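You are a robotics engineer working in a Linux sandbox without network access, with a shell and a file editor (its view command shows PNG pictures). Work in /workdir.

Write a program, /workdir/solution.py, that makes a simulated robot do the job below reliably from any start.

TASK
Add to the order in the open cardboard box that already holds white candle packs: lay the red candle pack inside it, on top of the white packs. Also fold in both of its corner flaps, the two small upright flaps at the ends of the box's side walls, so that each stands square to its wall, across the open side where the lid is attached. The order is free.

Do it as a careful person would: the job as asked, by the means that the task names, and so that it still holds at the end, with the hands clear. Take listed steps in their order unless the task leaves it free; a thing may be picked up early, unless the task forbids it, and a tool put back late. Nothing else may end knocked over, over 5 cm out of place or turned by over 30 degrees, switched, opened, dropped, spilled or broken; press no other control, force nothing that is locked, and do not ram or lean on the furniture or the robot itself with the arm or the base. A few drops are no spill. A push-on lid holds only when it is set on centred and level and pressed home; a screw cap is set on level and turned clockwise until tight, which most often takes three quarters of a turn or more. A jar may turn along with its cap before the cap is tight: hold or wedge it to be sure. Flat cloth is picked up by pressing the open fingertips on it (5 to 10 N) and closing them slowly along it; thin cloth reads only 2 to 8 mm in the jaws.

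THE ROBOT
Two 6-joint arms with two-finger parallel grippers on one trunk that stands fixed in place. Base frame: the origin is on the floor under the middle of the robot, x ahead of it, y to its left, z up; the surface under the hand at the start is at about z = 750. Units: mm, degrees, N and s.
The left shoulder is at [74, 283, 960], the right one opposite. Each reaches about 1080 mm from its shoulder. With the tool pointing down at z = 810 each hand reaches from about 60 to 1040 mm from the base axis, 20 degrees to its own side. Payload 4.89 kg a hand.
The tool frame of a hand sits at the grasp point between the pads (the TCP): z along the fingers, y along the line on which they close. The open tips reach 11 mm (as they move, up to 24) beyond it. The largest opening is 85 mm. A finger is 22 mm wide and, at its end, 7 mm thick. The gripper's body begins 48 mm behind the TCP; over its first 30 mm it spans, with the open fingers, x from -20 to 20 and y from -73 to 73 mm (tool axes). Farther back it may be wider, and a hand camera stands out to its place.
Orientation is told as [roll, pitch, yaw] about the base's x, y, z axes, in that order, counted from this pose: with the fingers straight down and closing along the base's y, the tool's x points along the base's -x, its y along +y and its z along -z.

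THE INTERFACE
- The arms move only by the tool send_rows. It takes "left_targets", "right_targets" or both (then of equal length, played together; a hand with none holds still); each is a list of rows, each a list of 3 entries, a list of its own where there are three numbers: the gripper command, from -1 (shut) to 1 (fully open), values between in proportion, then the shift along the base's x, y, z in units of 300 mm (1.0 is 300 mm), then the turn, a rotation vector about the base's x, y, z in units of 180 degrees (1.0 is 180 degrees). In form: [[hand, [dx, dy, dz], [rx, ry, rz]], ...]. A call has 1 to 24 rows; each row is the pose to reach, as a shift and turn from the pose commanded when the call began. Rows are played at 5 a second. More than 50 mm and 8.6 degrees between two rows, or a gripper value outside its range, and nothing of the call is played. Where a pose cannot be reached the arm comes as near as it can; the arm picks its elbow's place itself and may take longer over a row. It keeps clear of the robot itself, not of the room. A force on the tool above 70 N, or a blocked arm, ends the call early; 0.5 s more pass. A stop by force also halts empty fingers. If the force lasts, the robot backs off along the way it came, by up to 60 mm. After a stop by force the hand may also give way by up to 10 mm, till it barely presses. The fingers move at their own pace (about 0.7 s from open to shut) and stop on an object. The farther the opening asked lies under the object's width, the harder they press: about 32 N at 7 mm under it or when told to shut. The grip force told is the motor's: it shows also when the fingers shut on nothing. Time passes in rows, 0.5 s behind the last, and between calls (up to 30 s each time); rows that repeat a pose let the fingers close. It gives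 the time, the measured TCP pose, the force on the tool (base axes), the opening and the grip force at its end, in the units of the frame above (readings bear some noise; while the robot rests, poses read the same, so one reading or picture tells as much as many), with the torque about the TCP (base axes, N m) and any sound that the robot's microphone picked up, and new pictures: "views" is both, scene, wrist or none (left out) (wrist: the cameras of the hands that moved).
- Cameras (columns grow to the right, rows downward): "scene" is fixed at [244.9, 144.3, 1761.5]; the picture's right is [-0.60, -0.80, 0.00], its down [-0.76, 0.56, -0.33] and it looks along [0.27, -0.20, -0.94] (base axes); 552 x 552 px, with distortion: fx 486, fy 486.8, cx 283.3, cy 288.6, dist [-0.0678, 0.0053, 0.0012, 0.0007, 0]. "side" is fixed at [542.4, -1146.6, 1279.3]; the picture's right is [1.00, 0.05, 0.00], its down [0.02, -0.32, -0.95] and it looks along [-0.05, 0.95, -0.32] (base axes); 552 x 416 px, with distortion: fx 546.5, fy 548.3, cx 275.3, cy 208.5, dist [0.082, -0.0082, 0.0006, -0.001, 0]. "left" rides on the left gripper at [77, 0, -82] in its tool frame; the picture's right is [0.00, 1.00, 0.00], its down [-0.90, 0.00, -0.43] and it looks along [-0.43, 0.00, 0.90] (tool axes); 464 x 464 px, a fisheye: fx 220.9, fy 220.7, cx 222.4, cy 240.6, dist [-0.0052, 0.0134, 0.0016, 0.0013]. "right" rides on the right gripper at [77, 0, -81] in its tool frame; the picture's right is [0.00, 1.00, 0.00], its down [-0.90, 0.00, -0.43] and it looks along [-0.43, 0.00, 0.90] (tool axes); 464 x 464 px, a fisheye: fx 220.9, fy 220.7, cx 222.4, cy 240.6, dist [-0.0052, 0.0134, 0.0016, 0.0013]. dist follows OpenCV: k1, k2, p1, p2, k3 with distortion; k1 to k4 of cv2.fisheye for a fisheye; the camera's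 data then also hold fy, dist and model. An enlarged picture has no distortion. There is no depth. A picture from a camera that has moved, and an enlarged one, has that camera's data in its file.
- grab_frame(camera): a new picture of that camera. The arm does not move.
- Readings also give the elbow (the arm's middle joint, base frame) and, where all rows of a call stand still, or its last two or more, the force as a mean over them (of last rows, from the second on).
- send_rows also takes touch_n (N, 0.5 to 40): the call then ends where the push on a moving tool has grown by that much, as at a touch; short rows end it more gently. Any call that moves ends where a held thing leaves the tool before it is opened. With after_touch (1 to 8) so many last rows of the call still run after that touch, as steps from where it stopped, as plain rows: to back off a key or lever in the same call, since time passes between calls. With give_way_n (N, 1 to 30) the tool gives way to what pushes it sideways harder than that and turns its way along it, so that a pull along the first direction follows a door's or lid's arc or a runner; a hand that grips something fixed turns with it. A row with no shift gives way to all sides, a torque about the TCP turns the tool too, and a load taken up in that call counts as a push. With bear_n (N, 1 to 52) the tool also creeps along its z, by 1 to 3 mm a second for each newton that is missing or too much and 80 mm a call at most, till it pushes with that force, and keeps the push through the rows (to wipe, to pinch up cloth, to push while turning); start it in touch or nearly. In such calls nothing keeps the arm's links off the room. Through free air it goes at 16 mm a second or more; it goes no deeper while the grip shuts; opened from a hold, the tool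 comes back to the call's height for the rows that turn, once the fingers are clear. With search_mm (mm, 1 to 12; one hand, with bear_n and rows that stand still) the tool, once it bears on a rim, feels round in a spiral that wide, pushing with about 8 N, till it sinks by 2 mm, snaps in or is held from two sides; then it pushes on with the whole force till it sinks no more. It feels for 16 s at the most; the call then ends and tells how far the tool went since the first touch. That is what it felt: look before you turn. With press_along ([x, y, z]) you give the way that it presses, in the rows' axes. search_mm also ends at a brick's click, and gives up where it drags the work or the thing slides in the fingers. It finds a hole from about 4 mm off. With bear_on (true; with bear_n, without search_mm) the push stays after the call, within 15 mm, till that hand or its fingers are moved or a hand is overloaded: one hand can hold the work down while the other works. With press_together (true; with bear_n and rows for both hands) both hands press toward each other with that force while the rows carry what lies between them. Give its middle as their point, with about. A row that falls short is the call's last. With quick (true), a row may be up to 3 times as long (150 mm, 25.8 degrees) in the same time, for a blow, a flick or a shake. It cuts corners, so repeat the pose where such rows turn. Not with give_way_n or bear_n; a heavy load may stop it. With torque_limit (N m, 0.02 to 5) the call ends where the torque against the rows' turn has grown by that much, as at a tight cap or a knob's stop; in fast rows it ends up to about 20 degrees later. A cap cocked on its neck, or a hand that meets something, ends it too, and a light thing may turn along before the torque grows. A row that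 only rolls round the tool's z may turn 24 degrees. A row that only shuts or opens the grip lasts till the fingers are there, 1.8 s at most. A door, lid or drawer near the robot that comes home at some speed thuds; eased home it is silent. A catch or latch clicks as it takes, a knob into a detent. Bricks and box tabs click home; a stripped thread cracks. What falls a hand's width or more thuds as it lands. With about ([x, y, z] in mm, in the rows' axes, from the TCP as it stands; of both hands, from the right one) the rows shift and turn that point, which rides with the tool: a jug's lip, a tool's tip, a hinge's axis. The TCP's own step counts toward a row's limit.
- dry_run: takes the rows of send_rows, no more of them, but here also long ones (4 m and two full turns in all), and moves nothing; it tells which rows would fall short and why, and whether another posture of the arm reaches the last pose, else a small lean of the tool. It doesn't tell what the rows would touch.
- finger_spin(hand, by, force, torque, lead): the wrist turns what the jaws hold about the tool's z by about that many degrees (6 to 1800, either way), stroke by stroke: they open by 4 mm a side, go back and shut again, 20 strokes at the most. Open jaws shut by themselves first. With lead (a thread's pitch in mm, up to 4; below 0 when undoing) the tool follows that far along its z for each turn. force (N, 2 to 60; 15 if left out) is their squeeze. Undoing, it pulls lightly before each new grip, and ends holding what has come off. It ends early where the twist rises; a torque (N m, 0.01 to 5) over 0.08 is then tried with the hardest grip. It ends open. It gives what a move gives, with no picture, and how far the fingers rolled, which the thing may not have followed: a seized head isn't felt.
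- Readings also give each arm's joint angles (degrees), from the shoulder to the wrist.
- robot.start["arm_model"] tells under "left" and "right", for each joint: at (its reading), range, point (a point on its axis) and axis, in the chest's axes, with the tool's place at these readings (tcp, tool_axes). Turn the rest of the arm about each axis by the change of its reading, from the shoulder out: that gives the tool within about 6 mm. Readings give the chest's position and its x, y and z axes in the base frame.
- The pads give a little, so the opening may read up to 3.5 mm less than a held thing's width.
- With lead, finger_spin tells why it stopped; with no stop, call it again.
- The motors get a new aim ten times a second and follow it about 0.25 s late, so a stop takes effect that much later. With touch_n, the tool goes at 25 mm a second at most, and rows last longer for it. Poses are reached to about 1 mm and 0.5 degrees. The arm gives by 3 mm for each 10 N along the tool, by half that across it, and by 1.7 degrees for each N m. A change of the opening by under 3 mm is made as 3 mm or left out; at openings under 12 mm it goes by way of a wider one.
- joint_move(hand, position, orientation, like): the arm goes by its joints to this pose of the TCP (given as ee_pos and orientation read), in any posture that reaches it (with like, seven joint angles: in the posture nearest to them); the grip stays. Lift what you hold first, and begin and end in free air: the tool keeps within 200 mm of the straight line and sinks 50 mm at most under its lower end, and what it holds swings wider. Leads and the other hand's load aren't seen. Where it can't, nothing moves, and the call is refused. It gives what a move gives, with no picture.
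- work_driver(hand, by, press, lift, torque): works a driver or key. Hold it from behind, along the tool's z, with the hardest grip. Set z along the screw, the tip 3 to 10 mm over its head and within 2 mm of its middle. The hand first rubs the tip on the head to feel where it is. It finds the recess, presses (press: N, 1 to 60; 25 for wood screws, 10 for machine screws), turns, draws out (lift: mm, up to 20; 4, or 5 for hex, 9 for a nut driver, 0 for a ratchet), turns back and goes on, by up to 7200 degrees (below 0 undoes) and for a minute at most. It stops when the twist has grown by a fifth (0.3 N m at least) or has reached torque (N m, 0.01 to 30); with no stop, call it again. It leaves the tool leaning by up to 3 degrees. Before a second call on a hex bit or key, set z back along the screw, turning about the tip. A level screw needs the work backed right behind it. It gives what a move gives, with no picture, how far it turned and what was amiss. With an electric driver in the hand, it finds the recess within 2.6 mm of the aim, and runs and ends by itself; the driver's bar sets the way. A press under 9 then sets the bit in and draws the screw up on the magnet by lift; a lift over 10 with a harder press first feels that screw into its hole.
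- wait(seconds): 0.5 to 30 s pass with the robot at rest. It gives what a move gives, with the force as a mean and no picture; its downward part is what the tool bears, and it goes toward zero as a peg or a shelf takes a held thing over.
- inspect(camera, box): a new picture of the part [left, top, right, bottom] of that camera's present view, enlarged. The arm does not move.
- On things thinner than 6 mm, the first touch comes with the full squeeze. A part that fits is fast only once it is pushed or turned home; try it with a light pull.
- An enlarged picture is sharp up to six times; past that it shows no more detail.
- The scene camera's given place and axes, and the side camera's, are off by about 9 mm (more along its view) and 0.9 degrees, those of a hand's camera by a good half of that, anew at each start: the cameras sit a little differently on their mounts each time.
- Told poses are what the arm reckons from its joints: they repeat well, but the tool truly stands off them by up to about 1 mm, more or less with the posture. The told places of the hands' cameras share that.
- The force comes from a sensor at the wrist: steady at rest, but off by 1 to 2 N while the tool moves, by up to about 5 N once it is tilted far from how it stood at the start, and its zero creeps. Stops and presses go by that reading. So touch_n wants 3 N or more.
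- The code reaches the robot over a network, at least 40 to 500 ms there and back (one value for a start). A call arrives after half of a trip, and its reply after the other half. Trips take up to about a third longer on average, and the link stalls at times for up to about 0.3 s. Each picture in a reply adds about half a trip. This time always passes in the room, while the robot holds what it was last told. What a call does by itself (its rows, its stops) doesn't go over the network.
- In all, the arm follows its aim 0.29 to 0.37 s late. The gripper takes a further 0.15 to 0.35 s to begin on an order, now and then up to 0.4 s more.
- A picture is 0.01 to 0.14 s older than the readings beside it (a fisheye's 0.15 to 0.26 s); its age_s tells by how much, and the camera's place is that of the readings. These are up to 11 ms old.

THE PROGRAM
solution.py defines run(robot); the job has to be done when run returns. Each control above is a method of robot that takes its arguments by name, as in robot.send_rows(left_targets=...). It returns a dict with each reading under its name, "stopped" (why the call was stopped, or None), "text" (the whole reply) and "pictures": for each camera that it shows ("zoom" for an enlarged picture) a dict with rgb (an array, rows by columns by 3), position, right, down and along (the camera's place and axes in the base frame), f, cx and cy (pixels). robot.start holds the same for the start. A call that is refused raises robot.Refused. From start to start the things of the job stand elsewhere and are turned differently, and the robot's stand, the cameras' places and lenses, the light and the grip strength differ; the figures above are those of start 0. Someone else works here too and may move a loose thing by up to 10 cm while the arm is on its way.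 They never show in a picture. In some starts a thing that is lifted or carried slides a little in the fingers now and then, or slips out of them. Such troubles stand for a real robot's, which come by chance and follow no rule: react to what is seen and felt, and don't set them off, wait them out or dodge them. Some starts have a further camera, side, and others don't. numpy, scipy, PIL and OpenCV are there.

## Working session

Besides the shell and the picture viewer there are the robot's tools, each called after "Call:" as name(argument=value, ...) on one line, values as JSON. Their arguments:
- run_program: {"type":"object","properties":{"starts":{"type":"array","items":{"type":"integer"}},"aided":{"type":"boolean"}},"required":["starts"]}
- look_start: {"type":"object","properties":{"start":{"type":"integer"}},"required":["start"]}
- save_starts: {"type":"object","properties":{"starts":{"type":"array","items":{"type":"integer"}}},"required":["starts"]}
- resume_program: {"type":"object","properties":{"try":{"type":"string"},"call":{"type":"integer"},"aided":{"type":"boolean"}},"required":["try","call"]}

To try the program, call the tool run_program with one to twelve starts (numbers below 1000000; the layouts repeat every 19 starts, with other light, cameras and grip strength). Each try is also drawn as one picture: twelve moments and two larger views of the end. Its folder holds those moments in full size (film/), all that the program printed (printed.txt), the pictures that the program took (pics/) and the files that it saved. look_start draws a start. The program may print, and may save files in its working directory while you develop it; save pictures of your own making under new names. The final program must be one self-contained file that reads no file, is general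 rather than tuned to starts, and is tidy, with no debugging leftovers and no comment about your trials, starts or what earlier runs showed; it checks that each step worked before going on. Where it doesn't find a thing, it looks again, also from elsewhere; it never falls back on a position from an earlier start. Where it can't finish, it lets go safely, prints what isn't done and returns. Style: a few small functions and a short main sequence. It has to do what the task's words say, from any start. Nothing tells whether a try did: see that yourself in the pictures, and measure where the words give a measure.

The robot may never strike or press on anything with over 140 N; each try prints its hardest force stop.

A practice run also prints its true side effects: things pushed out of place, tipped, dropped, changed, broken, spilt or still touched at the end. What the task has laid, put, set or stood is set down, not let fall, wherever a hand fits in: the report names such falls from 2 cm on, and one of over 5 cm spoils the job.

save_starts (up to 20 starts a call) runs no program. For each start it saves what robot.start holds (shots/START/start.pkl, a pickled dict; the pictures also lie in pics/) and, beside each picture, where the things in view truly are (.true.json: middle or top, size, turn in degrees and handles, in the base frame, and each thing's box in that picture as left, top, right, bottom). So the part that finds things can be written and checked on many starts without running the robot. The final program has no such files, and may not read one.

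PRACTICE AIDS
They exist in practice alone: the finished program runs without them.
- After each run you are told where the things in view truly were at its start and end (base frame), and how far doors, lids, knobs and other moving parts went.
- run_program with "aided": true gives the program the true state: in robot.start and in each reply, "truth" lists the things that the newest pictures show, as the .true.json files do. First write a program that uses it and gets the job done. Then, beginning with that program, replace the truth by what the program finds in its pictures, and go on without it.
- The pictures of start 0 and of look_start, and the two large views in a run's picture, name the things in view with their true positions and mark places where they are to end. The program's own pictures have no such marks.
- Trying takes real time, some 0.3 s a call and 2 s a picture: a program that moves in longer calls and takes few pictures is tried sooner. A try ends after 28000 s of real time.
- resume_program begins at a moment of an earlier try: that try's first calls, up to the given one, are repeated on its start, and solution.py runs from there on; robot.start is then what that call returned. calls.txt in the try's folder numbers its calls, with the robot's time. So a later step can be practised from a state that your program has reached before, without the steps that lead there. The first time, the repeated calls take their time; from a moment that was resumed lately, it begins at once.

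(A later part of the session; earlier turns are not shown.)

```bash
cd /workdir; mkdir -p dev; cat > dev/overview.py <<'E'
import pickle, json, numpy as np, cv2, glob
for s in range(19):
    d=pickle.load(open(f'shots/{s}/start.pkl','rb'))
    th={}
    for f in glob.glob(f'shots/{s}/pics/*.true.json'):
        for t in json.load(open(f))['things']:
            key=t['name']+str(t.get('centre',t.get('top')))
            th[key]=t
    print('---',s,list(d['pictures']),d['left_ee_pos'],d['left_orientation'],d['right_ee_pos'],d['right_orientation'],d['chest position'])
    for t in th.values():
        if 'blank' in t['name']: continue
        print('   ',{k:v for k,v in t.items() if k not in('box','moves','shut_open','tilt','axis')})
E
python3 dev/overview.py
```

```text
--- 0 ['scene', 'right', 'left', 'side'] [456.4, 325.2, 1081.7] [0.0, -0.1, -0.1] [545.1, -132.1, 1016.2] [0.0, 0.0, -0.1] [-0.1, -0.1, 960.0]
    {'name': 'candle pack', 'centre': [444.0, -214.0, 758.0], 'size': [80.0, 75.0, 17.0], 'yaw': 179.0, 'foot_top_z': [750.0, 767.0]}
    {'name': 'inside of the open box', 'top': [769.0, 67.0, 752.0], 'size': [195.0, 154.0], 'yaw': 0.0}
    {'name': 'open box right corner flap', 'centre': [848.0, 172.0, 786.0], 'handles': [[825.0, 197.0, 801.0]], 'pivot': [872.0, 146.0, 751.0], 'now': 42.0}
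    {'name': 'open box left corner flap', 'centre': [684.0, 176.0, 786.0], 'handles': [[701.0, 206.0, 801.0]], 'pivot': [667.0, 146.0, 751.0], 'now': 30.0}
    {'name': 'candle pack', 'centre': [500.0, 0.0, 758.0], 'size': [80.0, 75.0, 17.0], 'yaw': -90.0, 'foot_top_z': [750.0, 767.0]}
    {'name': 'candle pack', 'centre': [713.0, 29.0, 760.0], 'size': [80.0, 75.0, 17.0], 'yaw': 2.0, 'foot_top_z': [752.0, 769.0]}
    {'name': 'open cardboard box', 'centre': [769.0, 64.0, 785.0], 'size': [207.0, 169.0, 70.0], 'yaw': 0.0, 'foot_top_z': [750.0, 820.0]}
    {'name': 'open box left side flap', 'centre': [637.0, 296.0, 755.0], 'handles': [[602.0, 279.0, 759.0]], 'pivot': [670.0, 219.0, 751.0], 'now': 7.0}
--- 1 ['scene', 'right', 'left', 'side'] [487.0, 355.9, 1104.1] [-0.1, -0.2, 0.0] [553.6, -83.6, 1055.1] [0.0, 0.1, 0.0] [-0.3, -0.1, 959.9]
    {'name': 'candle pack', 'centre': [520.0, -203.0, 758.0], 'size': [80.0, 75.0, 17.0], 'yaw': 137.0, 'foot_top_z': [750.0, 767.0]}
    {'name': 'inside of the open box', 'top': [800.0, 221.0, 752.0], 'size': [195.0, 154.0], 'yaw': 4.0}
    {'name': 'open box right corner flap', 'centre': [872.0, 330.0, 786.0], 'handles': [[848.0, 354.0, 801.0]], 'pivot': [897.0, 306.0, 751.0], 'now': 42.0}
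    {'name': 'open box left corner flap', 'centre': [708.0, 324.0, 786.0], 'handles': [[723.0, 355.0, 801.0]], 'pivot': [693.0, 293.0, 751.0], 'now': 30.0}
    {'name': 'candle pack', 'centre': [500.0, 50.0, 758.0], 'size': [80.0, 75.0, 17.0], 'yaw': -90.0, 'foot_top_z': [750.0, 767.0]}
    {'name': 'open box left side flap', 'centre': [654.0, 442.0, 755.0], 'handles': [[620.0, 422.0, 759.0]], 'pivot': [691.0, 367.0, 751.0], 'now': 7.0}
--- 2 ['scene', 'right', 'left', 'side'] [543.7, 385.3, 1004.9] [0.1, -0.1, 0.0] [524.9, -196.6, 1106.3] [0.0, -0.1, 0.0] [0.1, -0.0, 960.0]
    {'name': 'candle pack', 'centre': [657.0, -147.0, 758.0], 'size': [80.0, 75.0, 17.0], 'yaw': 107.0, 'foot_top_z': [750.0, 767.0]}
    {'name': 'inside of the open box', 'top': [799.0, 37.0, 752.0], 'size': [195.0, 154.0], 'yaw': 2.0}
    {'name': 'open box right corner flap', 'centre': [874.0, 144.0, 786.0], 'handles': [[850.0, 169.0, 801.0]], 'pivot': [898.0, 120.0, 751.0], 'now': 42.0}
    {'name': 'open box left corner flap', 'centre': [710.0, 143.0, 786.0], 'handles': [[726.0, 173.0, 801.0]], 'pivot': [694.0, 112.0, 751.0], 'now': 30.0}
    {'name': 'open box left side flap', 'centre': [659.0, 261.0, 755.0], 'handles': [[625.0, 243.0, 759.0]], 'pivot': [694.0, 186.0, 751.0], 'now': 7.0}
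    {'name': 'open box tuck flap', 'centre': [786.0, 381.0, 759.0], 'handles': [[785.0, 412.0, 767.0]], 'pivot': [788.0, 348.0, 751.0], 'now': 14.0}
    {'name': 'open box lid', 'centre': [790.0, 269.0, 751.0], 'handles': [[787.0, 354.0, 751.0]], 'pivot': [793.0, 189.0, 751.0], 'now': -0.0}
    {'name': 'candle pack', 'centre': [550.0, 0.0, 758.0], 'size': [80.0, 75.0, 17.0], 'yaw': -90.0, 'foot_top_z': [750.0, 767.0]}
    {'name': 'open box back wall', 'centre': [795.0, 154.0, 751.0], 'pivot': [796.0, 119.0, 751.0], 'now': 0.0}
    {'name': 'candle pack', 'centre': [744.0, 78.0, 760.0], 'size': [80.0, 75.0, 17.0], 'yaw': 2.0, 'foot_top_z': [752.0, 769.0]}
--- 3 ['scene', 'right', 'left', 'side'] [507.7, 345.9, 1064.7] [0.0, -0.1, -0.1] [616.0, -136.8, 1049.3] [0.0, 0.0, 0.0] [-0.2, -0.0, 959.9]
    {'name': 'candle pack', 'centre': [644.0, -191.0, 758.0], 'size': [80.0, 75.0, 17.0], 'yaw': -63.0, 'foot_top_z': [750.0, 767.0]}
    {'name': 'inside of the open box', 'top': [769.0, 67.0, 752.0], 'size': [195.0, 154.0], 'yaw': 0.0}
    {'name': 'open box right corner flap', 'centre': [848.0, 172.0, 786.0], 'handles': [[825.0, 197.0, 801.0]], 'pivot': [872.0, 146.0, 751.0], 'now': 42.0}
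    {'name': 'open box left corner flap', 'centre': [684.0, 176.0, 786.0], 'handles': [[701.0, 206.0, 801.0]], 'pivot': [667.0, 146.0, 751.0], 'now': 30.0}
    {'name': 'open box left side flap', 'centre': [637.0, 296.0, 755.0], 'handles': [[602.0, 279.0, 759.0]], 'pivot': [670.0, 219.0, 751.0], 'now': 7.0}
    {'name': 'candle pack', 'centre': [500.0, 0.0, 758.0], 'size': [80.0, 75.0, 17.0], 'yaw': -90.0, 'foot_top_z': [750.0, 767.0]}
    {'name': 'candle pack', 'centre': [713.0, 29.0, 760.0], 'size': [80.0, 75.0, 17.0], 'yaw': 2.0, 'foot_top_z': [752.0, 769.0]}
    {'name': 'open cardboard box', 'centre': [769.0, 64.0, 785.0], 'size': [207.0, 169.0, 70.0], 'yaw': 0.0, 'foot_top_z': [750.0, 820.0]}
    {'name': 'candle pack', 'centre': [811.0, 29.0, 760.0], 'size': [80.0, 75.0, 17.0], 'yaw': 0.0, 'foot_top_z': [752.0, 769.0]}
--- 4 ['scene', 'right', 'left', 'side'] [477.8, 371.4, 1064.1] [0.0, -0.1, 0.0] [612.3, -156.0, 1092.4] [-0.1, 0.0, -0.1] [-0.0, -0.1, 959.9]
    {'name': 'candle pack', 'centre': [449.0, -257.0, 758.0], 'size': [80.0, 75.0, 17.0], 'yaw': -58.0, 'foot_top_z': [750.0, 767.0]}
    {'name': 'inside of the open box', 'top': [776.0, 138.0, 752.0], 'size': [195.0, 154.0], 'yaw': 9.0}
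    {'name': 'open box right corner flap', 'centre': [838.0, 253.0, 786.0], 'handles': [[811.0, 275.0, 801.0]], 'pivot': [865.0, 232.0, 751.0], 'now': 42.0}
    {'name': 'open box left corner flap', 'centre': [675.0, 233.0, 786.0], 'handles': [[687.0, 265.0, 801.0]], 'pivot': [662.0, 200.0, 751.0], 'now': 30.0}
    {'name': 'open box left side flap', 'centre': [610.0, 345.0, 755.0], 'handles': [[579.0, 322.0, 759.0]], 'pivot': [654.0, 273.0, 751.0], 'now': 7.0}
    {'name': 'candle pack', 'centre': [500.0, 0.0, 758.0], 'size': [80.0, 75.0, 17.0], 'yaw': -90.0, 'foot_top_z': [750.0, 767.0]}
    {'name': 'open box tuck flap', 'centre': [723.0, 478.0, 759.0], 'handles': [[718.0, 509.0, 767.0]], 'pivot': [728.0, 446.0, 751.0], 'now': 14.0}
    {'name': 'open box lid', 'centre': [740.0, 368.0, 751.0], 'handles': [[727.0, 452.0, 751.0]], 'pivot': [752.0, 289.0, 751.0], 'now': -0.0}
--- 5 ['scene', 'right', 'left', 'side'] [492.3, 352.4, 1077.9] [0.0, 0.0, 0.0] [539.5, -151.4, 1075.5] [0.1, -0.1, 0.1] [-0.0, 0.0, 959.9]
    {'name': 'candle pack', 'centre': [509.0, -302.0, 758.0], 'size': [80.0, 75.0, 17.0], 'yaw': -145.0, 'foot_top_z': [750.0, 767.0]}
    {'name': 'inside of the open box', 'top': [819.0, 67.0, 752.0], 'size': [195.0, 154.0], 'yaw': 0.0}
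    {'name': 'open box right corner flap', 'centre': [898.0, 172.0, 786.0], 'handles': [[875.0, 197.0, 801.0]], 'pivot': [922.0, 146.0, 751.0], 'now': 42.0}
    {'name': 'open box left corner flap', 'centre': [734.0, 176.0, 786.0], 'handles': [[751.0, 206.0, 801.0]], 'pivot': [717.0, 146.0, 751.0], 'now': 30.0}
    {'name': 'candle pack', 'centre': [550.0, 0.0, 758.0], 'size': [80.0, 75.0, 17.0], 'yaw': -90.0, 'foot_top_z': [750.0, 767.0]}
    {'name': 'open box left side flap', 'centre': [687.0, 296.0, 755.0], 'handles': [[652.0, 279.0, 759.0]], 'pivot': [720.0, 219.0, 751.0], 'now': 7.0}
    {'name': 'candle pack', 'centre': [763.0, 29.0, 760.0], 'size': [80.0, 75.0, 17.0], 'yaw': 2.0, 'foot_top_z': [752.0, 769.0]}
    {'name': 'open cardboard box', 'centre': [819.0, 64.0, 785.0], 'size': [207.0, 169.0, 70.0], 'yaw': 0.0, 'foot_top_z': [750.0, 820.0]}
--- 6 ['scene', 'right', 'left', 'side'] [537.4, 335.4, 1026.5] [0.0, 0.0, 0.0] [632.4, -170.5, 1031.8] [0.0, 0.1, 0.0] [0.0, -0.1, 960.1]
    {'name': 'candle pack', 'centre': [409.0, -263.0, 758.0], 'size': [80.0, 75.0, 17.0], 'yaw': -9.0, 'foot_top_z': [750.0, 767.0]}
    {'name': 'inside of the open box', 'top': [769.0, 67.0, 752.0], 'size': [195.0, 154.0], 'yaw': 0.0}
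    {'name': 'open box right corner flap', 'centre': [848.0, 172.0, 786.0], 'handles': [[825.0, 197.0, 801.0]], 'pivot': [872.0, 146.0, 751.0], 'now': 42.0}
    {'name': 'open box left corner flap', 'centre': [684.0, 176.0, 786.0], 'handles': [[701.0, 206.0, 801.0]], 'pivot': [667.0, 146.0, 751.0], 'now': 30.0}
    {'name': 'open box left side flap', 'centre': [637.0, 296.0, 755.0], 'handles': [[602.0, 279.0, 759.0]], 'pivot': [670.0, 219.0, 751.0], 'now': 7.0}
    {'name': 'candle pack', 'centre': [713.0, 29.0, 760.0], 'size': [80.0, 75.0, 17.0], 'yaw': 2.0, 'foot_top_z': [752.0, 769.0]}
    {'name': 'candle pack', 'centre': [500.0, 0.0, 758.0], 'size': [80.0, 75.0, 17.0], 'yaw': -90.0, 'foot_top_z': [750.0, 767.0]}
    {'name': 'open cardboard box', 'centre': [769.0, 64.0, 785.0], 'size': [207.0, 169.0, 70.0], 'yaw': 0.0, 'foot_top_z': [750.0, 820.0]}
--- 7 ['scene', 'right', 'left', 'side'] [520.1, 314.7, 1038.0] [0.0, 0.0, 0.0] [553.2, -89.3, 1086.3] [0.1, 0.0, -0.1] [-0.0, 0.0, 960.0]
    {'name': 'candle pack', 'centre': [597.0, -169.0, 758.0], 'size': [80.0, 75.0, 17.0], 'yaw': 133.0, 'foot_top_z': [750.0, 767.0]}
    {'name': 'inside of the open box', 'top': [717.0, 120.0, 752.0], 'size': [195.0, 154.0], 'yaw': 0.0}
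    {'name': 'open box right corner flap', 'centre': [796.0, 225.0, 786.0], 'handles': [[773.0, 250.0, 801.0]], 'pivot': [820.0, 199.0, 751.0], 'now': 42.0}
    {'name': 'open box left corner flap', 'centre': [632.0, 229.0, 786.0], 'handles': [[649.0, 259.0, 801.0]], 'pivot': [615.0, 199.0, 751.0], 'now': 30.0}
    {'name': 'open box left side flap', 'centre': [585.0, 349.0, 755.0], 'handles': [[550.0, 332.0, 759.0]], 'pivot': [618.0, 272.0, 751.0], 'now': 7.0}
    {'name': 'candle pack', 'centre': [664.0, 163.0, 760.0], 'size': [80.0, 75.0, 17.0], 'yaw': 0.0, 'foot_top_z': [752.0, 769.0]}
    {'name': 'open box lid', 'centre': [717.0, 352.0, 751.0], 'handles': [[717.0, 437.0, 751.0]], 'pivot': [717.0, 272.0, 751.0], 'now': -0.0}
    {'name': 'candle pack', 'centre': [450.0, 0.0, 758.0], 'size': [80.0, 75.0, 17.0], 'yaw': -90.0, 'foot_top_z': [750.0, 767.0]}
    {'name': 'open box back wall', 'centre': [717.0, 237.0, 751.0], 'pivot': [717.0, 202.0, 751.0], 'now': 0.0}
    {'name': 'open box tuck flap', 'centre': [717.0, 464.0, 759.0], 'handles': [[717.0, 495.0, 767.0]], 'pivot': [717.0, 431.0, 751.0], 'now': 14.0}
    {'name': 'candle pack', 'centre': [661.0, 82.0, 760.0], 'size': [80.0, 75.0, 17.0], 'yaw': 2.0, 'foot_top_z': [752.0, 769.0]}
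    {'name': 'open cardboard box', 'centre': [717.0, 117.0, 785.0], 'size': [207.0, 169.0, 70.0], 'yaw': 0.0, 'foot_top_z': [750.0, 820.0]}
--- 8 ['scene', 'right', 'left', 'side'] [527.9, 338.0, 1063.4] [0.0, 0.0, 0.0] [551.4, -100.3, 1041.1] [0.0, 0.0, 0.0] [-0.0, -0.0, 959.9]
    {'name': 'candle pack', 'centre': [435.0, -195.0, 758.0], 'size': [80.0, 75.0, 17.0], 'yaw': 129.0, 'foot_top_z': [750.0, 767.0]}
    {'name': 'inside of the open box', 'top': [769.0, 117.0, 752.0], 'size': [195.0, 154.0], 'yaw': 0.0}
    {'name': 'open box right corner flap', 'centre': [848.0, 222.0, 786.0], 'handles': [[825.0, 247.0, 801.0]], 'pivot': [872.0, 196.0, 751.0], 'now': 42.0}
    {'name': 'open box left corner flap', 'centre': [684.0, 226.0, 786.0], 'handles': [[701.0, 256.0, 801.0]], 'pivot': [667.0, 196.0, 751.0], 'now': 30.0}
    {'name': 'candle pack', 'centre': [500.0, 50.0, 758.0], 'size': [80.0, 75.0, 17.0], 'yaw': -90.0, 'foot_top_z': [750.0, 767.0]}
    {'name': 'open box left side flap', 'centre': [637.0, 346.0, 755.0], 'handles': [[602.0, 329.0, 759.0]], 'pivot': [670.0, 269.0, 751.0], 'now': 7.0}
    {'name': 'candle pack', 'centre': [713.0, 79.0, 760.0], 'size': [80.0, 75.0, 17.0], 'yaw': 2.0, 'foot_top_z': [752.0, 769.0]}
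    {'name': 'open cardboard box', 'centre': [769.0, 114.0, 785.0], 'size': [207.0, 169.0, 70.0], 'yaw': 0.0, 'foot_top_z': [750.0, 820.0]}
--- 9 ['scene', 'right', 'left', 'side'] [606.0, 375.7, 1011.5] [0.0, -0.1, 0.0] [551.4, -101.2, 1101.3] [0.1, -0.1, -0.1] [0.0, -0.0, 960.0]
    {'name': 'candle pack', 'centre': [587.0, -224.0, 758.0], 'size': [80.0, 75.0, 17.0], 'yaw': -107.0, 'foot_top_z': [750.0, 767.0]}
    {'name': 'inside of the open box', 'top': [802.0, 146.0, 752.0], 'size': [195.0, 154.0], 'yaw': -1.0}
    {'name': 'open box right corner flap', 'centre': [884.0, 249.0, 786.0], 'handles': [[861.0, 275.0, 801.0]], 'pivot': [906.0, 223.0, 751.0], 'now': 42.0}
    {'name': 'open box left corner flap', 'centre': [719.0, 257.0, 786.0], 'handles': [[737.0, 286.0, 801.0]], 'pivot': [701.0, 227.0, 751.0], 'now': 30.0}
    {'name': 'open box left side flap', 'centre': [675.0, 378.0, 755.0], 'handles': [[640.0, 362.0, 759.0]], 'pivot': [706.0, 300.0, 751.0], 'now': 7.0}
    {'name': 'open box lid', 'centre': [807.0, 378.0, 751.0], 'handles': [[809.0, 463.0, 751.0]], 'pivot': [805.0, 298.0, 751.0], 'now': -0.0}
    {'name': 'open box tuck flap', 'centre': [809.0, 490.0, 759.0], 'handles': [[810.0, 521.0, 767.0]], 'pivot': [809.0, 457.0, 751.0], 'now': 14.0}
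    {'name': 'candle pack', 'centre': [750.0, 190.0, 760.0], 'size': [80.0, 75.0, 17.0], 'yaw': -1.0, 'foot_top_z': [752.0, 769.0]}
    {'name': 'open box back wall', 'centre': [805.0, 263.0, 751.0], 'pivot': [804.0, 228.0, 751.0], 'now': 0.0}
    {'name': 'candle pack', 'centre': [500.0, 0.0, 758.0], 'size': [80.0, 75.0, 17.0], 'yaw': -90.0, 'foot_top_z': [750.0, 767.0]}
    {'name': 'candle pack', 'centre': [745.0, 109.0, 760.0], 'size': [80.0, 75.0, 17.0], 'yaw': 1.0, 'foot_top_z': [752.0, 769.0]}
    {'name': 'candle pack', 'centre': [854.0, 185.0, 760.0], 'size': [80.0, 75.0, 17.0], 'yaw': -1.0, 'foot_top_z': [752.0, 769.0]}
    {'name': 'open cardboard box', 'centre': [802.0, 143.0, 785.0], 'size': [207.0, 169.0, 70.0], 'yaw': -1.0, 'foot_top_z': [750.0, 820.0]}
    {'name': 'open box right side flap', 'centre': [938.0, 373.0, 758.0], 'handles': [[972.0, 355.0, 766.0]], 'pivot': [904.0, 296.0, 751.0], 'now': 13.0}
--- 10 ['scene', 'right', 'left', 'side'] [633.3, 392.3, 996.7] [0.0, 0.0, 0.0] [603.5, -129.8, 1036.0] [0.1, 0.0, 0.0] [-0.0, 0.1, 960.1]
    {'name': 'candle pack', 'centre': [580.0, -131.0, 758.0], 'size': [80.0, 75.0, 17.0], 'yaw': -154.0, 'foot_top_z': [750.0, 767.0]}
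    {'name': 'inside of the open box', 'top': [747.0, 129.0, 752.0], 'size': [195.0, 154.0], 'yaw': 7.0}
    {'name': 'open box right corner flap', 'centre': [812.0, 243.0, 786.0], 'handles': [[786.0, 265.0, 801.0]], 'pivot': [839.0, 220.0, 751.0], 'now': 42.0}
    {'name': 'open box left corner flap', 'centre': [649.0, 226.0, 786.0], 'handles': [[662.0, 258.0, 801.0]], 'pivot': [635.0, 194.0, 751.0], 'now': 30.0}
    {'name': 'open box left side flap', 'centre': [587.0, 340.0, 755.0], 'handles': [[555.0, 319.0, 759.0]], 'pivot': [629.0, 268.0, 751.0], 'now': 7.0}
    {'name': 'open box tuck flap', 'centre': [704.0, 470.0, 759.0], 'handles': [[700.0, 501.0, 767.0]], 'pivot': [708.0, 438.0, 751.0], 'now': 14.0}
    {'name': 'open box lid', 'centre': [718.0, 360.0, 751.0], 'handles': [[707.0, 444.0, 751.0]], 'pivot': [728.0, 280.0, 751.0], 'now': -0.0}
    {'name': 'open box back wall', 'centre': [732.0, 245.0, 751.0], 'pivot': [737.0, 210.0, 751.0], 'now': 0.0}
    {'name': 'open box right side flap', 'centre': [848.0, 373.0, 758.0], 'handles': [[884.0, 360.0, 766.0]], 'pivot': [826.0, 293.0, 751.0], 'now': 13.0}
    {'name': 'candle pack', 'centre': [689.0, 165.0, 760.0], 'size': [80.0, 75.0, 17.0], 'yaw': 7.0, 'foot_top_z': [752.0, 769.0]}
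    {'name': 'candle pack', 'centre': [450.0, 0.0, 758.0], 'size': [80.0, 75.0, 17.0], 'yaw': -90.0, 'foot_top_z': [750.0, 767.0]}
    {'name': 'candle pack', 'centre': [792.0, 175.0, 760.0], 'size': [80.0, 75.0, 17.0], 'yaw': 7.0, 'foot_top_z': [752.0, 769.0]}
--- 11 ['scene', 'right', 'left', 'side'] [674.9, 433.0, 1041.3] [0.0, 0.0, 0.0] [586.0, -159.2, 1050.2] [0.1, 0.0, 0.0] [-0.0, 0.2, 960.1]
    {'name': 'candle pack', 'centre': [675.0, -82.0, 758.0], 'size': [80.0, 75.0, 17.0], 'yaw': 144.0, 'foot_top_z': [750.0, 767.0]}
    {'name': 'inside of the open box', 'top': [819.0, 117.0, 752.0], 'size': [195.0, 154.0], 'yaw': 0.0}
    {'name': 'open box right corner flap', 'centre': [898.0, 222.0, 786.0], 'handles': [[875.0, 247.0, 801.0]], 'pivot': [922.0, 196.0, 751.0], 'now': 42.0}
    {'name': 'open box left corner flap', 'centre': [734.0, 226.0, 786.0], 'handles': [[751.0, 256.0, 801.0]], 'pivot': [717.0, 196.0, 751.0], 'now': 30.0}
    {'name': 'open box left side flap', 'centre': [687.0, 346.0, 755.0], 'handles': [[652.0, 329.0, 759.0]], 'pivot': [720.0, 269.0, 751.0], 'now': 7.0}
    {'name': 'open box tuck flap', 'centre': [819.0, 461.0, 759.0], 'handles': [[819.0, 492.0, 767.0]], 'pivot': [819.0, 428.0, 751.0], 'now': 14.0}
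    {'name': 'open box lid', 'centre': [819.0, 349.0, 751.0], 'handles': [[819.0, 434.0, 751.0]], 'pivot': [819.0, 269.0, 751.0], 'now': -0.0}
    {'name': 'candle pack', 'centre': [550.0, 50.0, 758.0], 'size': [80.0, 75.0, 17.0], 'yaw': -90.0, 'foot_top_z': [750.0, 767.0]}
--- 12 ['scene', 'right', 'left', 'side'] [488.4, 344.3, 1068.1] [-0.1, 0.0, 0.0] [559.7, -32.5, 1021.7] [0.0, 0.0, 0.0] [0.0, -0.0, 959.8]
    {'name': 'candle pack', 'centre': [441.0, -98.0, 758.0], 'size': [80.0, 75.0, 17.0], 'yaw': -130.0, 'foot_top_z': [750.0, 767.0]}
    {'name': 'inside of the open box', 'top': [814.0, 183.0, 752.0], 'size': [195.0, 154.0], 'yaw': 18.0}
    {'name': 'open box right corner flap', 'centre': [858.0, 307.0, 786.0], 'handles': [[828.0, 324.0, 801.0]], 'pivot': [888.0, 290.0, 751.0], 'now': 42.0}
    {'name': 'open box left corner flap', 'centre': [700.0, 261.0, 786.0], 'handles': [[707.0, 294.0, 801.0]], 'pivot': [693.0, 227.0, 751.0], 'now': 30.0}
    {'name': 'candle pack', 'centre': [550.0, 0.0, 758.0], 'size': [80.0, 75.0, 17.0], 'yaw': -90.0, 'foot_top_z': [750.0, 767.0]}
    {'name': 'open box left side flap', 'centre': [618.0, 361.0, 755.0], 'handles': [[590.0, 334.0, 759.0]], 'pivot': [673.0, 298.0, 751.0], 'now': 7.0}
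    {'name': 'candle pack', 'centre': [773.0, 130.0, 760.0], 'size': [80.0, 75.0, 17.0], 'yaw': 20.0, 'foot_top_z': [752.0, 769.0]}
    {'name': 'candle pack', 'centre': [751.0, 208.0, 760.0], 'size': [80.0, 75.0, 17.0], 'yaw': 18.0, 'foot_top_z': [752.0, 769.0]}
    {'name': 'open cardboard box', 'centre': [815.0, 180.0, 785.0], 'size': [207.0, 169.0, 70.0], 'yaw': 18.0, 'foot_top_z': [750.0, 820.0]}
    {'name': 'open box lid', 'centre': [743.0, 404.0, 751.0], 'handles': [[717.0, 485.0, 751.0]], 'pivot': [768.0, 328.0, 751.0], 'now': -0.0}
    {'name': 'open box tuck flap', 'centre': [709.0, 510.0, 759.0], 'handles': [[699.0, 540.0, 767.0]], 'pivot': [719.0, 479.0, 751.0], 'now': 14.0}
    {'name': 'open box back wall', 'centre': [778.0, 294.0, 751.0], 'pivot': [789.0, 261.0, 751.0], 'now': 0.0}
--- 13 ['scene', 'right', 'left', 'side'] [495.7, 415.7, 1016.2] [0.0, -0.1, 0.1] [540.7, -148.1, 1099.4] [0.1, 0.0, -0.1] [-0.1, 0.0, 960.0]
    {'name': 'candle pack', 'centre': [697.0, -77.0, 758.0], 'size': [80.0, 75.0, 17.0], 'yaw': -146.0, 'foot_top_z': [750.0, 767.0]}
    {'name': 'inside of the open box', 'top': [784.0, 111.0, 752.0], 'size': [195.0, 154.0], 'yaw': 9.0}
    {'name': 'open box right corner flap', 'centre': [846.0, 227.0, 786.0], 'handles': [[819.0, 248.0, 801.0]], 'pivot': [873.0, 205.0, 751.0], 'now': 42.0}
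    {'name': 'open box left corner flap', 'centre': [683.0, 205.0, 786.0], 'handles': [[695.0, 237.0, 801.0]], 'pivot': [670.0, 173.0, 751.0], 'now': 30.0}
    {'name': 'open box left side flap', 'centre': [618.0, 317.0, 755.0], 'handles': [[586.0, 295.0, 759.0]], 'pivot': [662.0, 246.0, 751.0], 'now': 7.0}
    {'name': 'open box tuck flap', 'centre': [730.0, 451.0, 759.0], 'handles': [[725.0, 482.0, 767.0]], 'pivot': [735.0, 418.0, 751.0], 'now': 14.0}
    {'name': 'open box lid', 'centre': [747.0, 341.0, 751.0], 'handles': [[734.0, 424.0, 751.0]], 'pivot': [760.0, 261.0, 751.0], 'now': -0.0}
    {'name': 'candle pack', 'centre': [500.0, 0.0, 758.0], 'size': [80.0, 75.0, 17.0], 'yaw': -90.0, 'foot_top_z': [750.0, 767.0]}
    {'name': 'open box back wall', 'centre': [765.0, 227.0, 751.0], 'pivot': [771.0, 192.0, 751.0], 'now': 0.0}
    {'name': 'candle pack', 'centre': [725.0, 146.0, 760.0], 'size': [80.0, 75.0, 17.0], 'yaw': 9.0, 'foot_top_z': [752.0, 769.0]}
--- 14 ['scene', 'right', 'left', 'side'] [557.8, 327.7, 1080.2] [0.0, 0.0, 0.0] [552.3, -97.8, 1009.5] [0.1, -0.1, 0.0] [-0.0, 0.0, 959.8]
    {'name': 'candle pack', 'centre': [364.0, -131.0, 758.0], 'size': [80.0, 75.0, 17.0], 'yaw': -49.0, 'foot_top_z': [750.0, 767.0]}
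    {'name': 'inside of the open box', 'top': [719.0, 67.0, 752.0], 'size': [195.0, 154.0], 'yaw': 0.0}
    {'name': 'open box right corner flap', 'centre': [798.0, 172.0, 786.0], 'handles': [[775.0, 197.0, 801.0]], 'pivot': [822.0, 146.0, 751.0], 'now': 42.0}
    {'name': 'open box left corner flap', 'centre': [634.0, 176.0, 786.0], 'handles': [[651.0, 206.0, 801.0]], 'pivot': [617.0, 146.0, 751.0], 'now': 30.0}
    {'name': 'candle pack', 'centre': [450.0, 0.0, 758.0], 'size': [80.0, 75.0, 17.0], 'yaw': -90.0, 'foot_top_z': [750.0, 767.0]}
    {'name': 'candle pack', 'centre': [663.0, 29.0, 760.0], 'size': [80.0, 75.0, 17.0], 'yaw': 2.0, 'foot_top_z': [752.0, 769.0]}
    {'name': 'open cardboard box', 'centre': [719.0, 64.0, 785.0], 'size': [207.0, 169.0, 70.0], 'yaw': 0.0, 'foot_top_z': [750.0, 820.0]}
    {'name': 'open box left side flap', 'centre': [587.0, 296.0, 755.0], 'handles': [[552.0, 279.0, 759.0]], 'pivot': [620.0, 219.0, 751.0], 'now': 7.0}
    {'name': 'candle pack', 'centre': [666.0, 110.0, 760.0], 'size': [80.0, 75.0, 17.0], 'yaw': 0.0, 'foot_top_z': [752.0, 769.0]}
    {'name': 'candle pack', 'centre': [761.0, 29.0, 760.0], 'size': [80.0, 75.0, 17.0], 'yaw': 0.0, 'foot_top_z': [752.0, 769.0]}
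    {'name': 'open box lid', 'centre': [719.0, 299.0, 751.0], 'handles': [[719.0, 384.0, 751.0]], 'pivot': [719.0, 219.0, 751.0], 'now': -0.0}
    {'name': 'open box tuck flap', 'centre': [719.0, 411.0, 759.0], 'handles': [[719.0, 442.0, 767.0]], 'pivot': [719.0, 378.0, 751.0], 'now': 14.0}
--- 15 ['scene', 'right', 'left', 'side'] [462.7, 428.8, 1043.8] [0.0, 0.0, 0.0] [473.2, -32.3, 1099.3] [0.0, -0.1, 0.1] [-0.1, 0.1, 960.0]
    {'name': 'candle pack', 'centre': [634.0, -89.0, 758.0], 'size': [80.0, 75.0, 17.0], 'yaw': 125.0, 'foot_top_z': [750.0, 767.0]}
    {'name': 'inside of the open box', 'top': [823.0, 156.0, 752.0], 'size': [195.0, 154.0], 'yaw': -3.0}
    {'name': 'open box right corner flap', 'centre': [907.0, 257.0, 786.0], 'handles': [[886.0, 283.0, 801.0]], 'pivot': [929.0, 230.0, 751.0], 'now': 42.0}
    {'name': 'open box left corner flap', 'centre': [743.0, 269.0, 786.0], 'handles': [[762.0, 298.0, 801.0]], 'pivot': [724.0, 240.0, 751.0], 'now': 30.0}
    {'name': 'candle pack', 'centre': [500.0, 50.0, 758.0], 'size': [80.0, 75.0, 17.0], 'yaw': -90.0, 'foot_top_z': [750.0, 767.0]}
    {'name': 'open box left side flap', 'centre': [702.0, 391.0, 755.0], 'handles': [[667.0, 376.0, 759.0]], 'pivot': [731.0, 313.0, 751.0], 'now': 7.0}
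--- 16 ['scene', 'right', 'left', 'side'] [577.9, 412.1, 999.2] [0.0, 0.0, 0.0] [538.7, -155.9, 1099.8] [0.0, 0.0, -0.1] [-0.1, -0.1, 960.2]
    {'name': 'candle pack', 'centre': [458.0, -260.0, 758.0], 'size': [80.0, 75.0, 17.0], 'yaw': -148.0, 'foot_top_z': [750.0, 767.0]}
    {'name': 'inside of the open box', 'top': [819.0, 67.0, 752.0], 'size': [195.0, 154.0], 'yaw': 0.0}
    {'name': 'open box right corner flap', 'centre': [898.0, 172.0, 786.0], 'handles': [[875.0, 197.0, 801.0]], 'pivot': [922.0, 146.0, 751.0], 'now': 42.0}
    {'name': 'open box left corner flap', 'centre': [734.0, 176.0, 786.0], 'handles': [[751.0, 206.0, 801.0]], 'pivot': [717.0, 146.0, 751.0], 'now': 30.0}
    {'name': 'open box left side flap', 'centre': [687.0, 296.0, 755.0], 'handles': [[652.0, 279.0, 759.0]], 'pivot': [720.0, 219.0, 751.0], 'now': 7.0}
    {'name': 'open box tuck flap', 'centre': [819.0, 411.0, 759.0], 'handles': [[819.0, 442.0, 767.0]], 'pivot': [819.0, 378.0, 751.0], 'now': 14.0}
    {'name': 'open box lid', 'centre': [819.0, 299.0, 751.0], 'handles': [[819.0, 384.0, 751.0]], 'pivot': [819.0, 219.0, 751.0], 'now': -0.0}
    {'name': 'candle pack', 'centre': [550.0, 0.0, 758.0], 'size': [80.0, 75.0, 17.0], 'yaw': -90.0, 'foot_top_z': [750.0, 767.0]}
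    {'name': 'open box back wall', 'centre': [819.0, 184.0, 751.0], 'pivot': [819.0, 149.0, 751.0], 'now': 0.0}
    {'name': 'candle pack', 'centre': [766.0, 110.0, 760.0], 'size': [80.0, 75.0, 17.0], 'yaw': 0.0, 'foot_top_z': [752.0, 769.0]}
    {'name': 'candle pack', 'centre': [763.0, 29.0, 760.0], 'size': [80.0, 75.0, 17.0], 'yaw': 2.0, 'foot_top_z': [752.0, 769.0]}
--- 17 ['scene', 'right', 'left', 'side'] [448.0, 337.4, 1017.0] [0.0, -0.1, 0.0] [536.8, -161.7, 1016.8] [0.0, 0.0, 0.0] [-0.1, -0.1, 960.0]
    {'name': 'candle pack', 'centre': [436.0, -313.0, 758.0], 'size': [80.0, 75.0, 17.0], 'yaw': 32.0, 'foot_top_z': [750.0, 767.0]}
    {'name': 'inside of the open box', 'top': [719.0, 67.0, 752.0], 'size': [195.0, 154.0], 'yaw': 0.0}
    {'name': 'open box right corner flap', 'centre': [798.0, 172.0, 786.0], 'handles': [[775.0, 197.0, 801.0]], 'pivot': [822.0, 146.0, 751.0], 'now': 42.0}
    {'name': 'open box left corner flap', 'centre': [634.0, 176.0, 786.0], 'handles': [[651.0, 206.0, 801.0]], 'pivot': [617.0, 146.0, 751.0], 'now': 30.0}
    {'name': 'open box left side flap', 'centre': [587.0, 296.0, 755.0], 'handles': [[552.0, 279.0, 759.0]], 'pivot': [620.0, 219.0, 751.0], 'now': 7.0}
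    {'name': 'candle pack', 'centre': [450.0, 0.0, 758.0], 'size': [80.0, 75.0, 17.0], 'yaw': -90.0, 'foot_top_z': [750.0, 767.0]}
    {'name': 'candle pack', 'centre': [663.0, 29.0, 760.0], 'size': [80.0, 75.0, 17.0], 'yaw': 2.0, 'foot_top_z': [752.0, 769.0]}
    {'name': 'open cardboard box', 'centre': [719.0, 64.0, 785.0], 'size': [207.0, 169.0, 70.0], 'yaw': 0.0, 'foot_top_z': [750.0, 820.0]}
--- 18 ['scene', 'right', 'left', 'side'] [576.3, 497.0, 1037.8] [0.0, 0.0, 0.0] [558.7, -47.9, 1001.9] [0.0, 0.0, 0.0] [0.1, -0.1, 960.0]
    {'name': 'candle pack', 'centre': [422.0, -167.0, 758.0], 'size': [80.0, 75.0, 17.0], 'yaw': -62.0, 'foot_top_z': [750.0, 767.0]}
    {'name': 'inside of the open box', 'top': [836.0, 185.0, 752.0], 'size': [195.0, 154.0], 'yaw': 3.0}
    {'name': 'open box right corner flap', 'centre': [910.0, 294.0, 786.0], 'handles': [[886.0, 318.0, 801.0]], 'pivot': [934.0, 269.0, 751.0], 'now': 42.0}
    {'name': 'open box left corner flap', 'centre': [746.0, 290.0, 786.0], 'handles': [[761.0, 320.0, 801.0]], 'pivot': [730.0, 259.0, 751.0], 'now': 30.0}
    {'name': 'candle pack', 'centre': [550.0, 50.0, 758.0], 'size': [80.0, 75.0, 17.0], 'yaw': -90.0, 'foot_top_z': [750.0, 767.0]}
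    {'name': 'open box left side flap', 'centre': [693.0, 408.0, 755.0], 'handles': [[659.0, 389.0, 759.0]], 'pivot': [729.0, 332.0, 751.0], 'now': 7.0}
    {'name': 'open box tuck flap', 'centre': [819.0, 529.0, 759.0], 'handles': [[818.0, 560.0, 767.0]], 'pivot': [821.0, 496.0, 751.0], 'now': 14.0}
    {'name': 'candle pack', 'centre': [782.0, 144.0, 760.0], 'size': [80.0, 75.0, 17.0], 'yaw': 5.0, 'foot_top_z': [752.0, 769.0]}
    {'name': 'open box lid', 'centre': [825.0, 417.0, 751.0], 'handles': [[820.0, 502.0, 751.0]], 'pivot': [828.0, 337.0, 751.0], 'now': -0.0}
    {'name': 'open cardboard box', 'centre': [836.0, 182.0, 785.0], 'size': [207.0, 169.0, 70.0], 'yaw': 3.0, 'foot_top_z': [750.0, 820.0]}
```

```bash
cd /workdir; cat > dev/mont.py <<'E'
import pickle, numpy as np, cv2
ims=[]
for s in range(19):
    d=pickle.load(open(f'shots/{s}/start.pkl','rb'))
    im=d['pictures']['scene']['rgb'][:,:,::-1].copy()
    im=cv2.resize(im,(552,552))
    cv2.putText(im,str(s),(10,30),0,1,(0,255,255),2)
    ims.append(im)
ims.append(ims[-1]*0)
for k in range(0,18,6):
    cv2.imwrite(f'dev/m{k}.png',np.vstack([np.hstack(ims[k:k+3]),np.hstack(ims[k+3:k+6])]))
E
python3 dev/mont.py
```

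```text
(no output)
```

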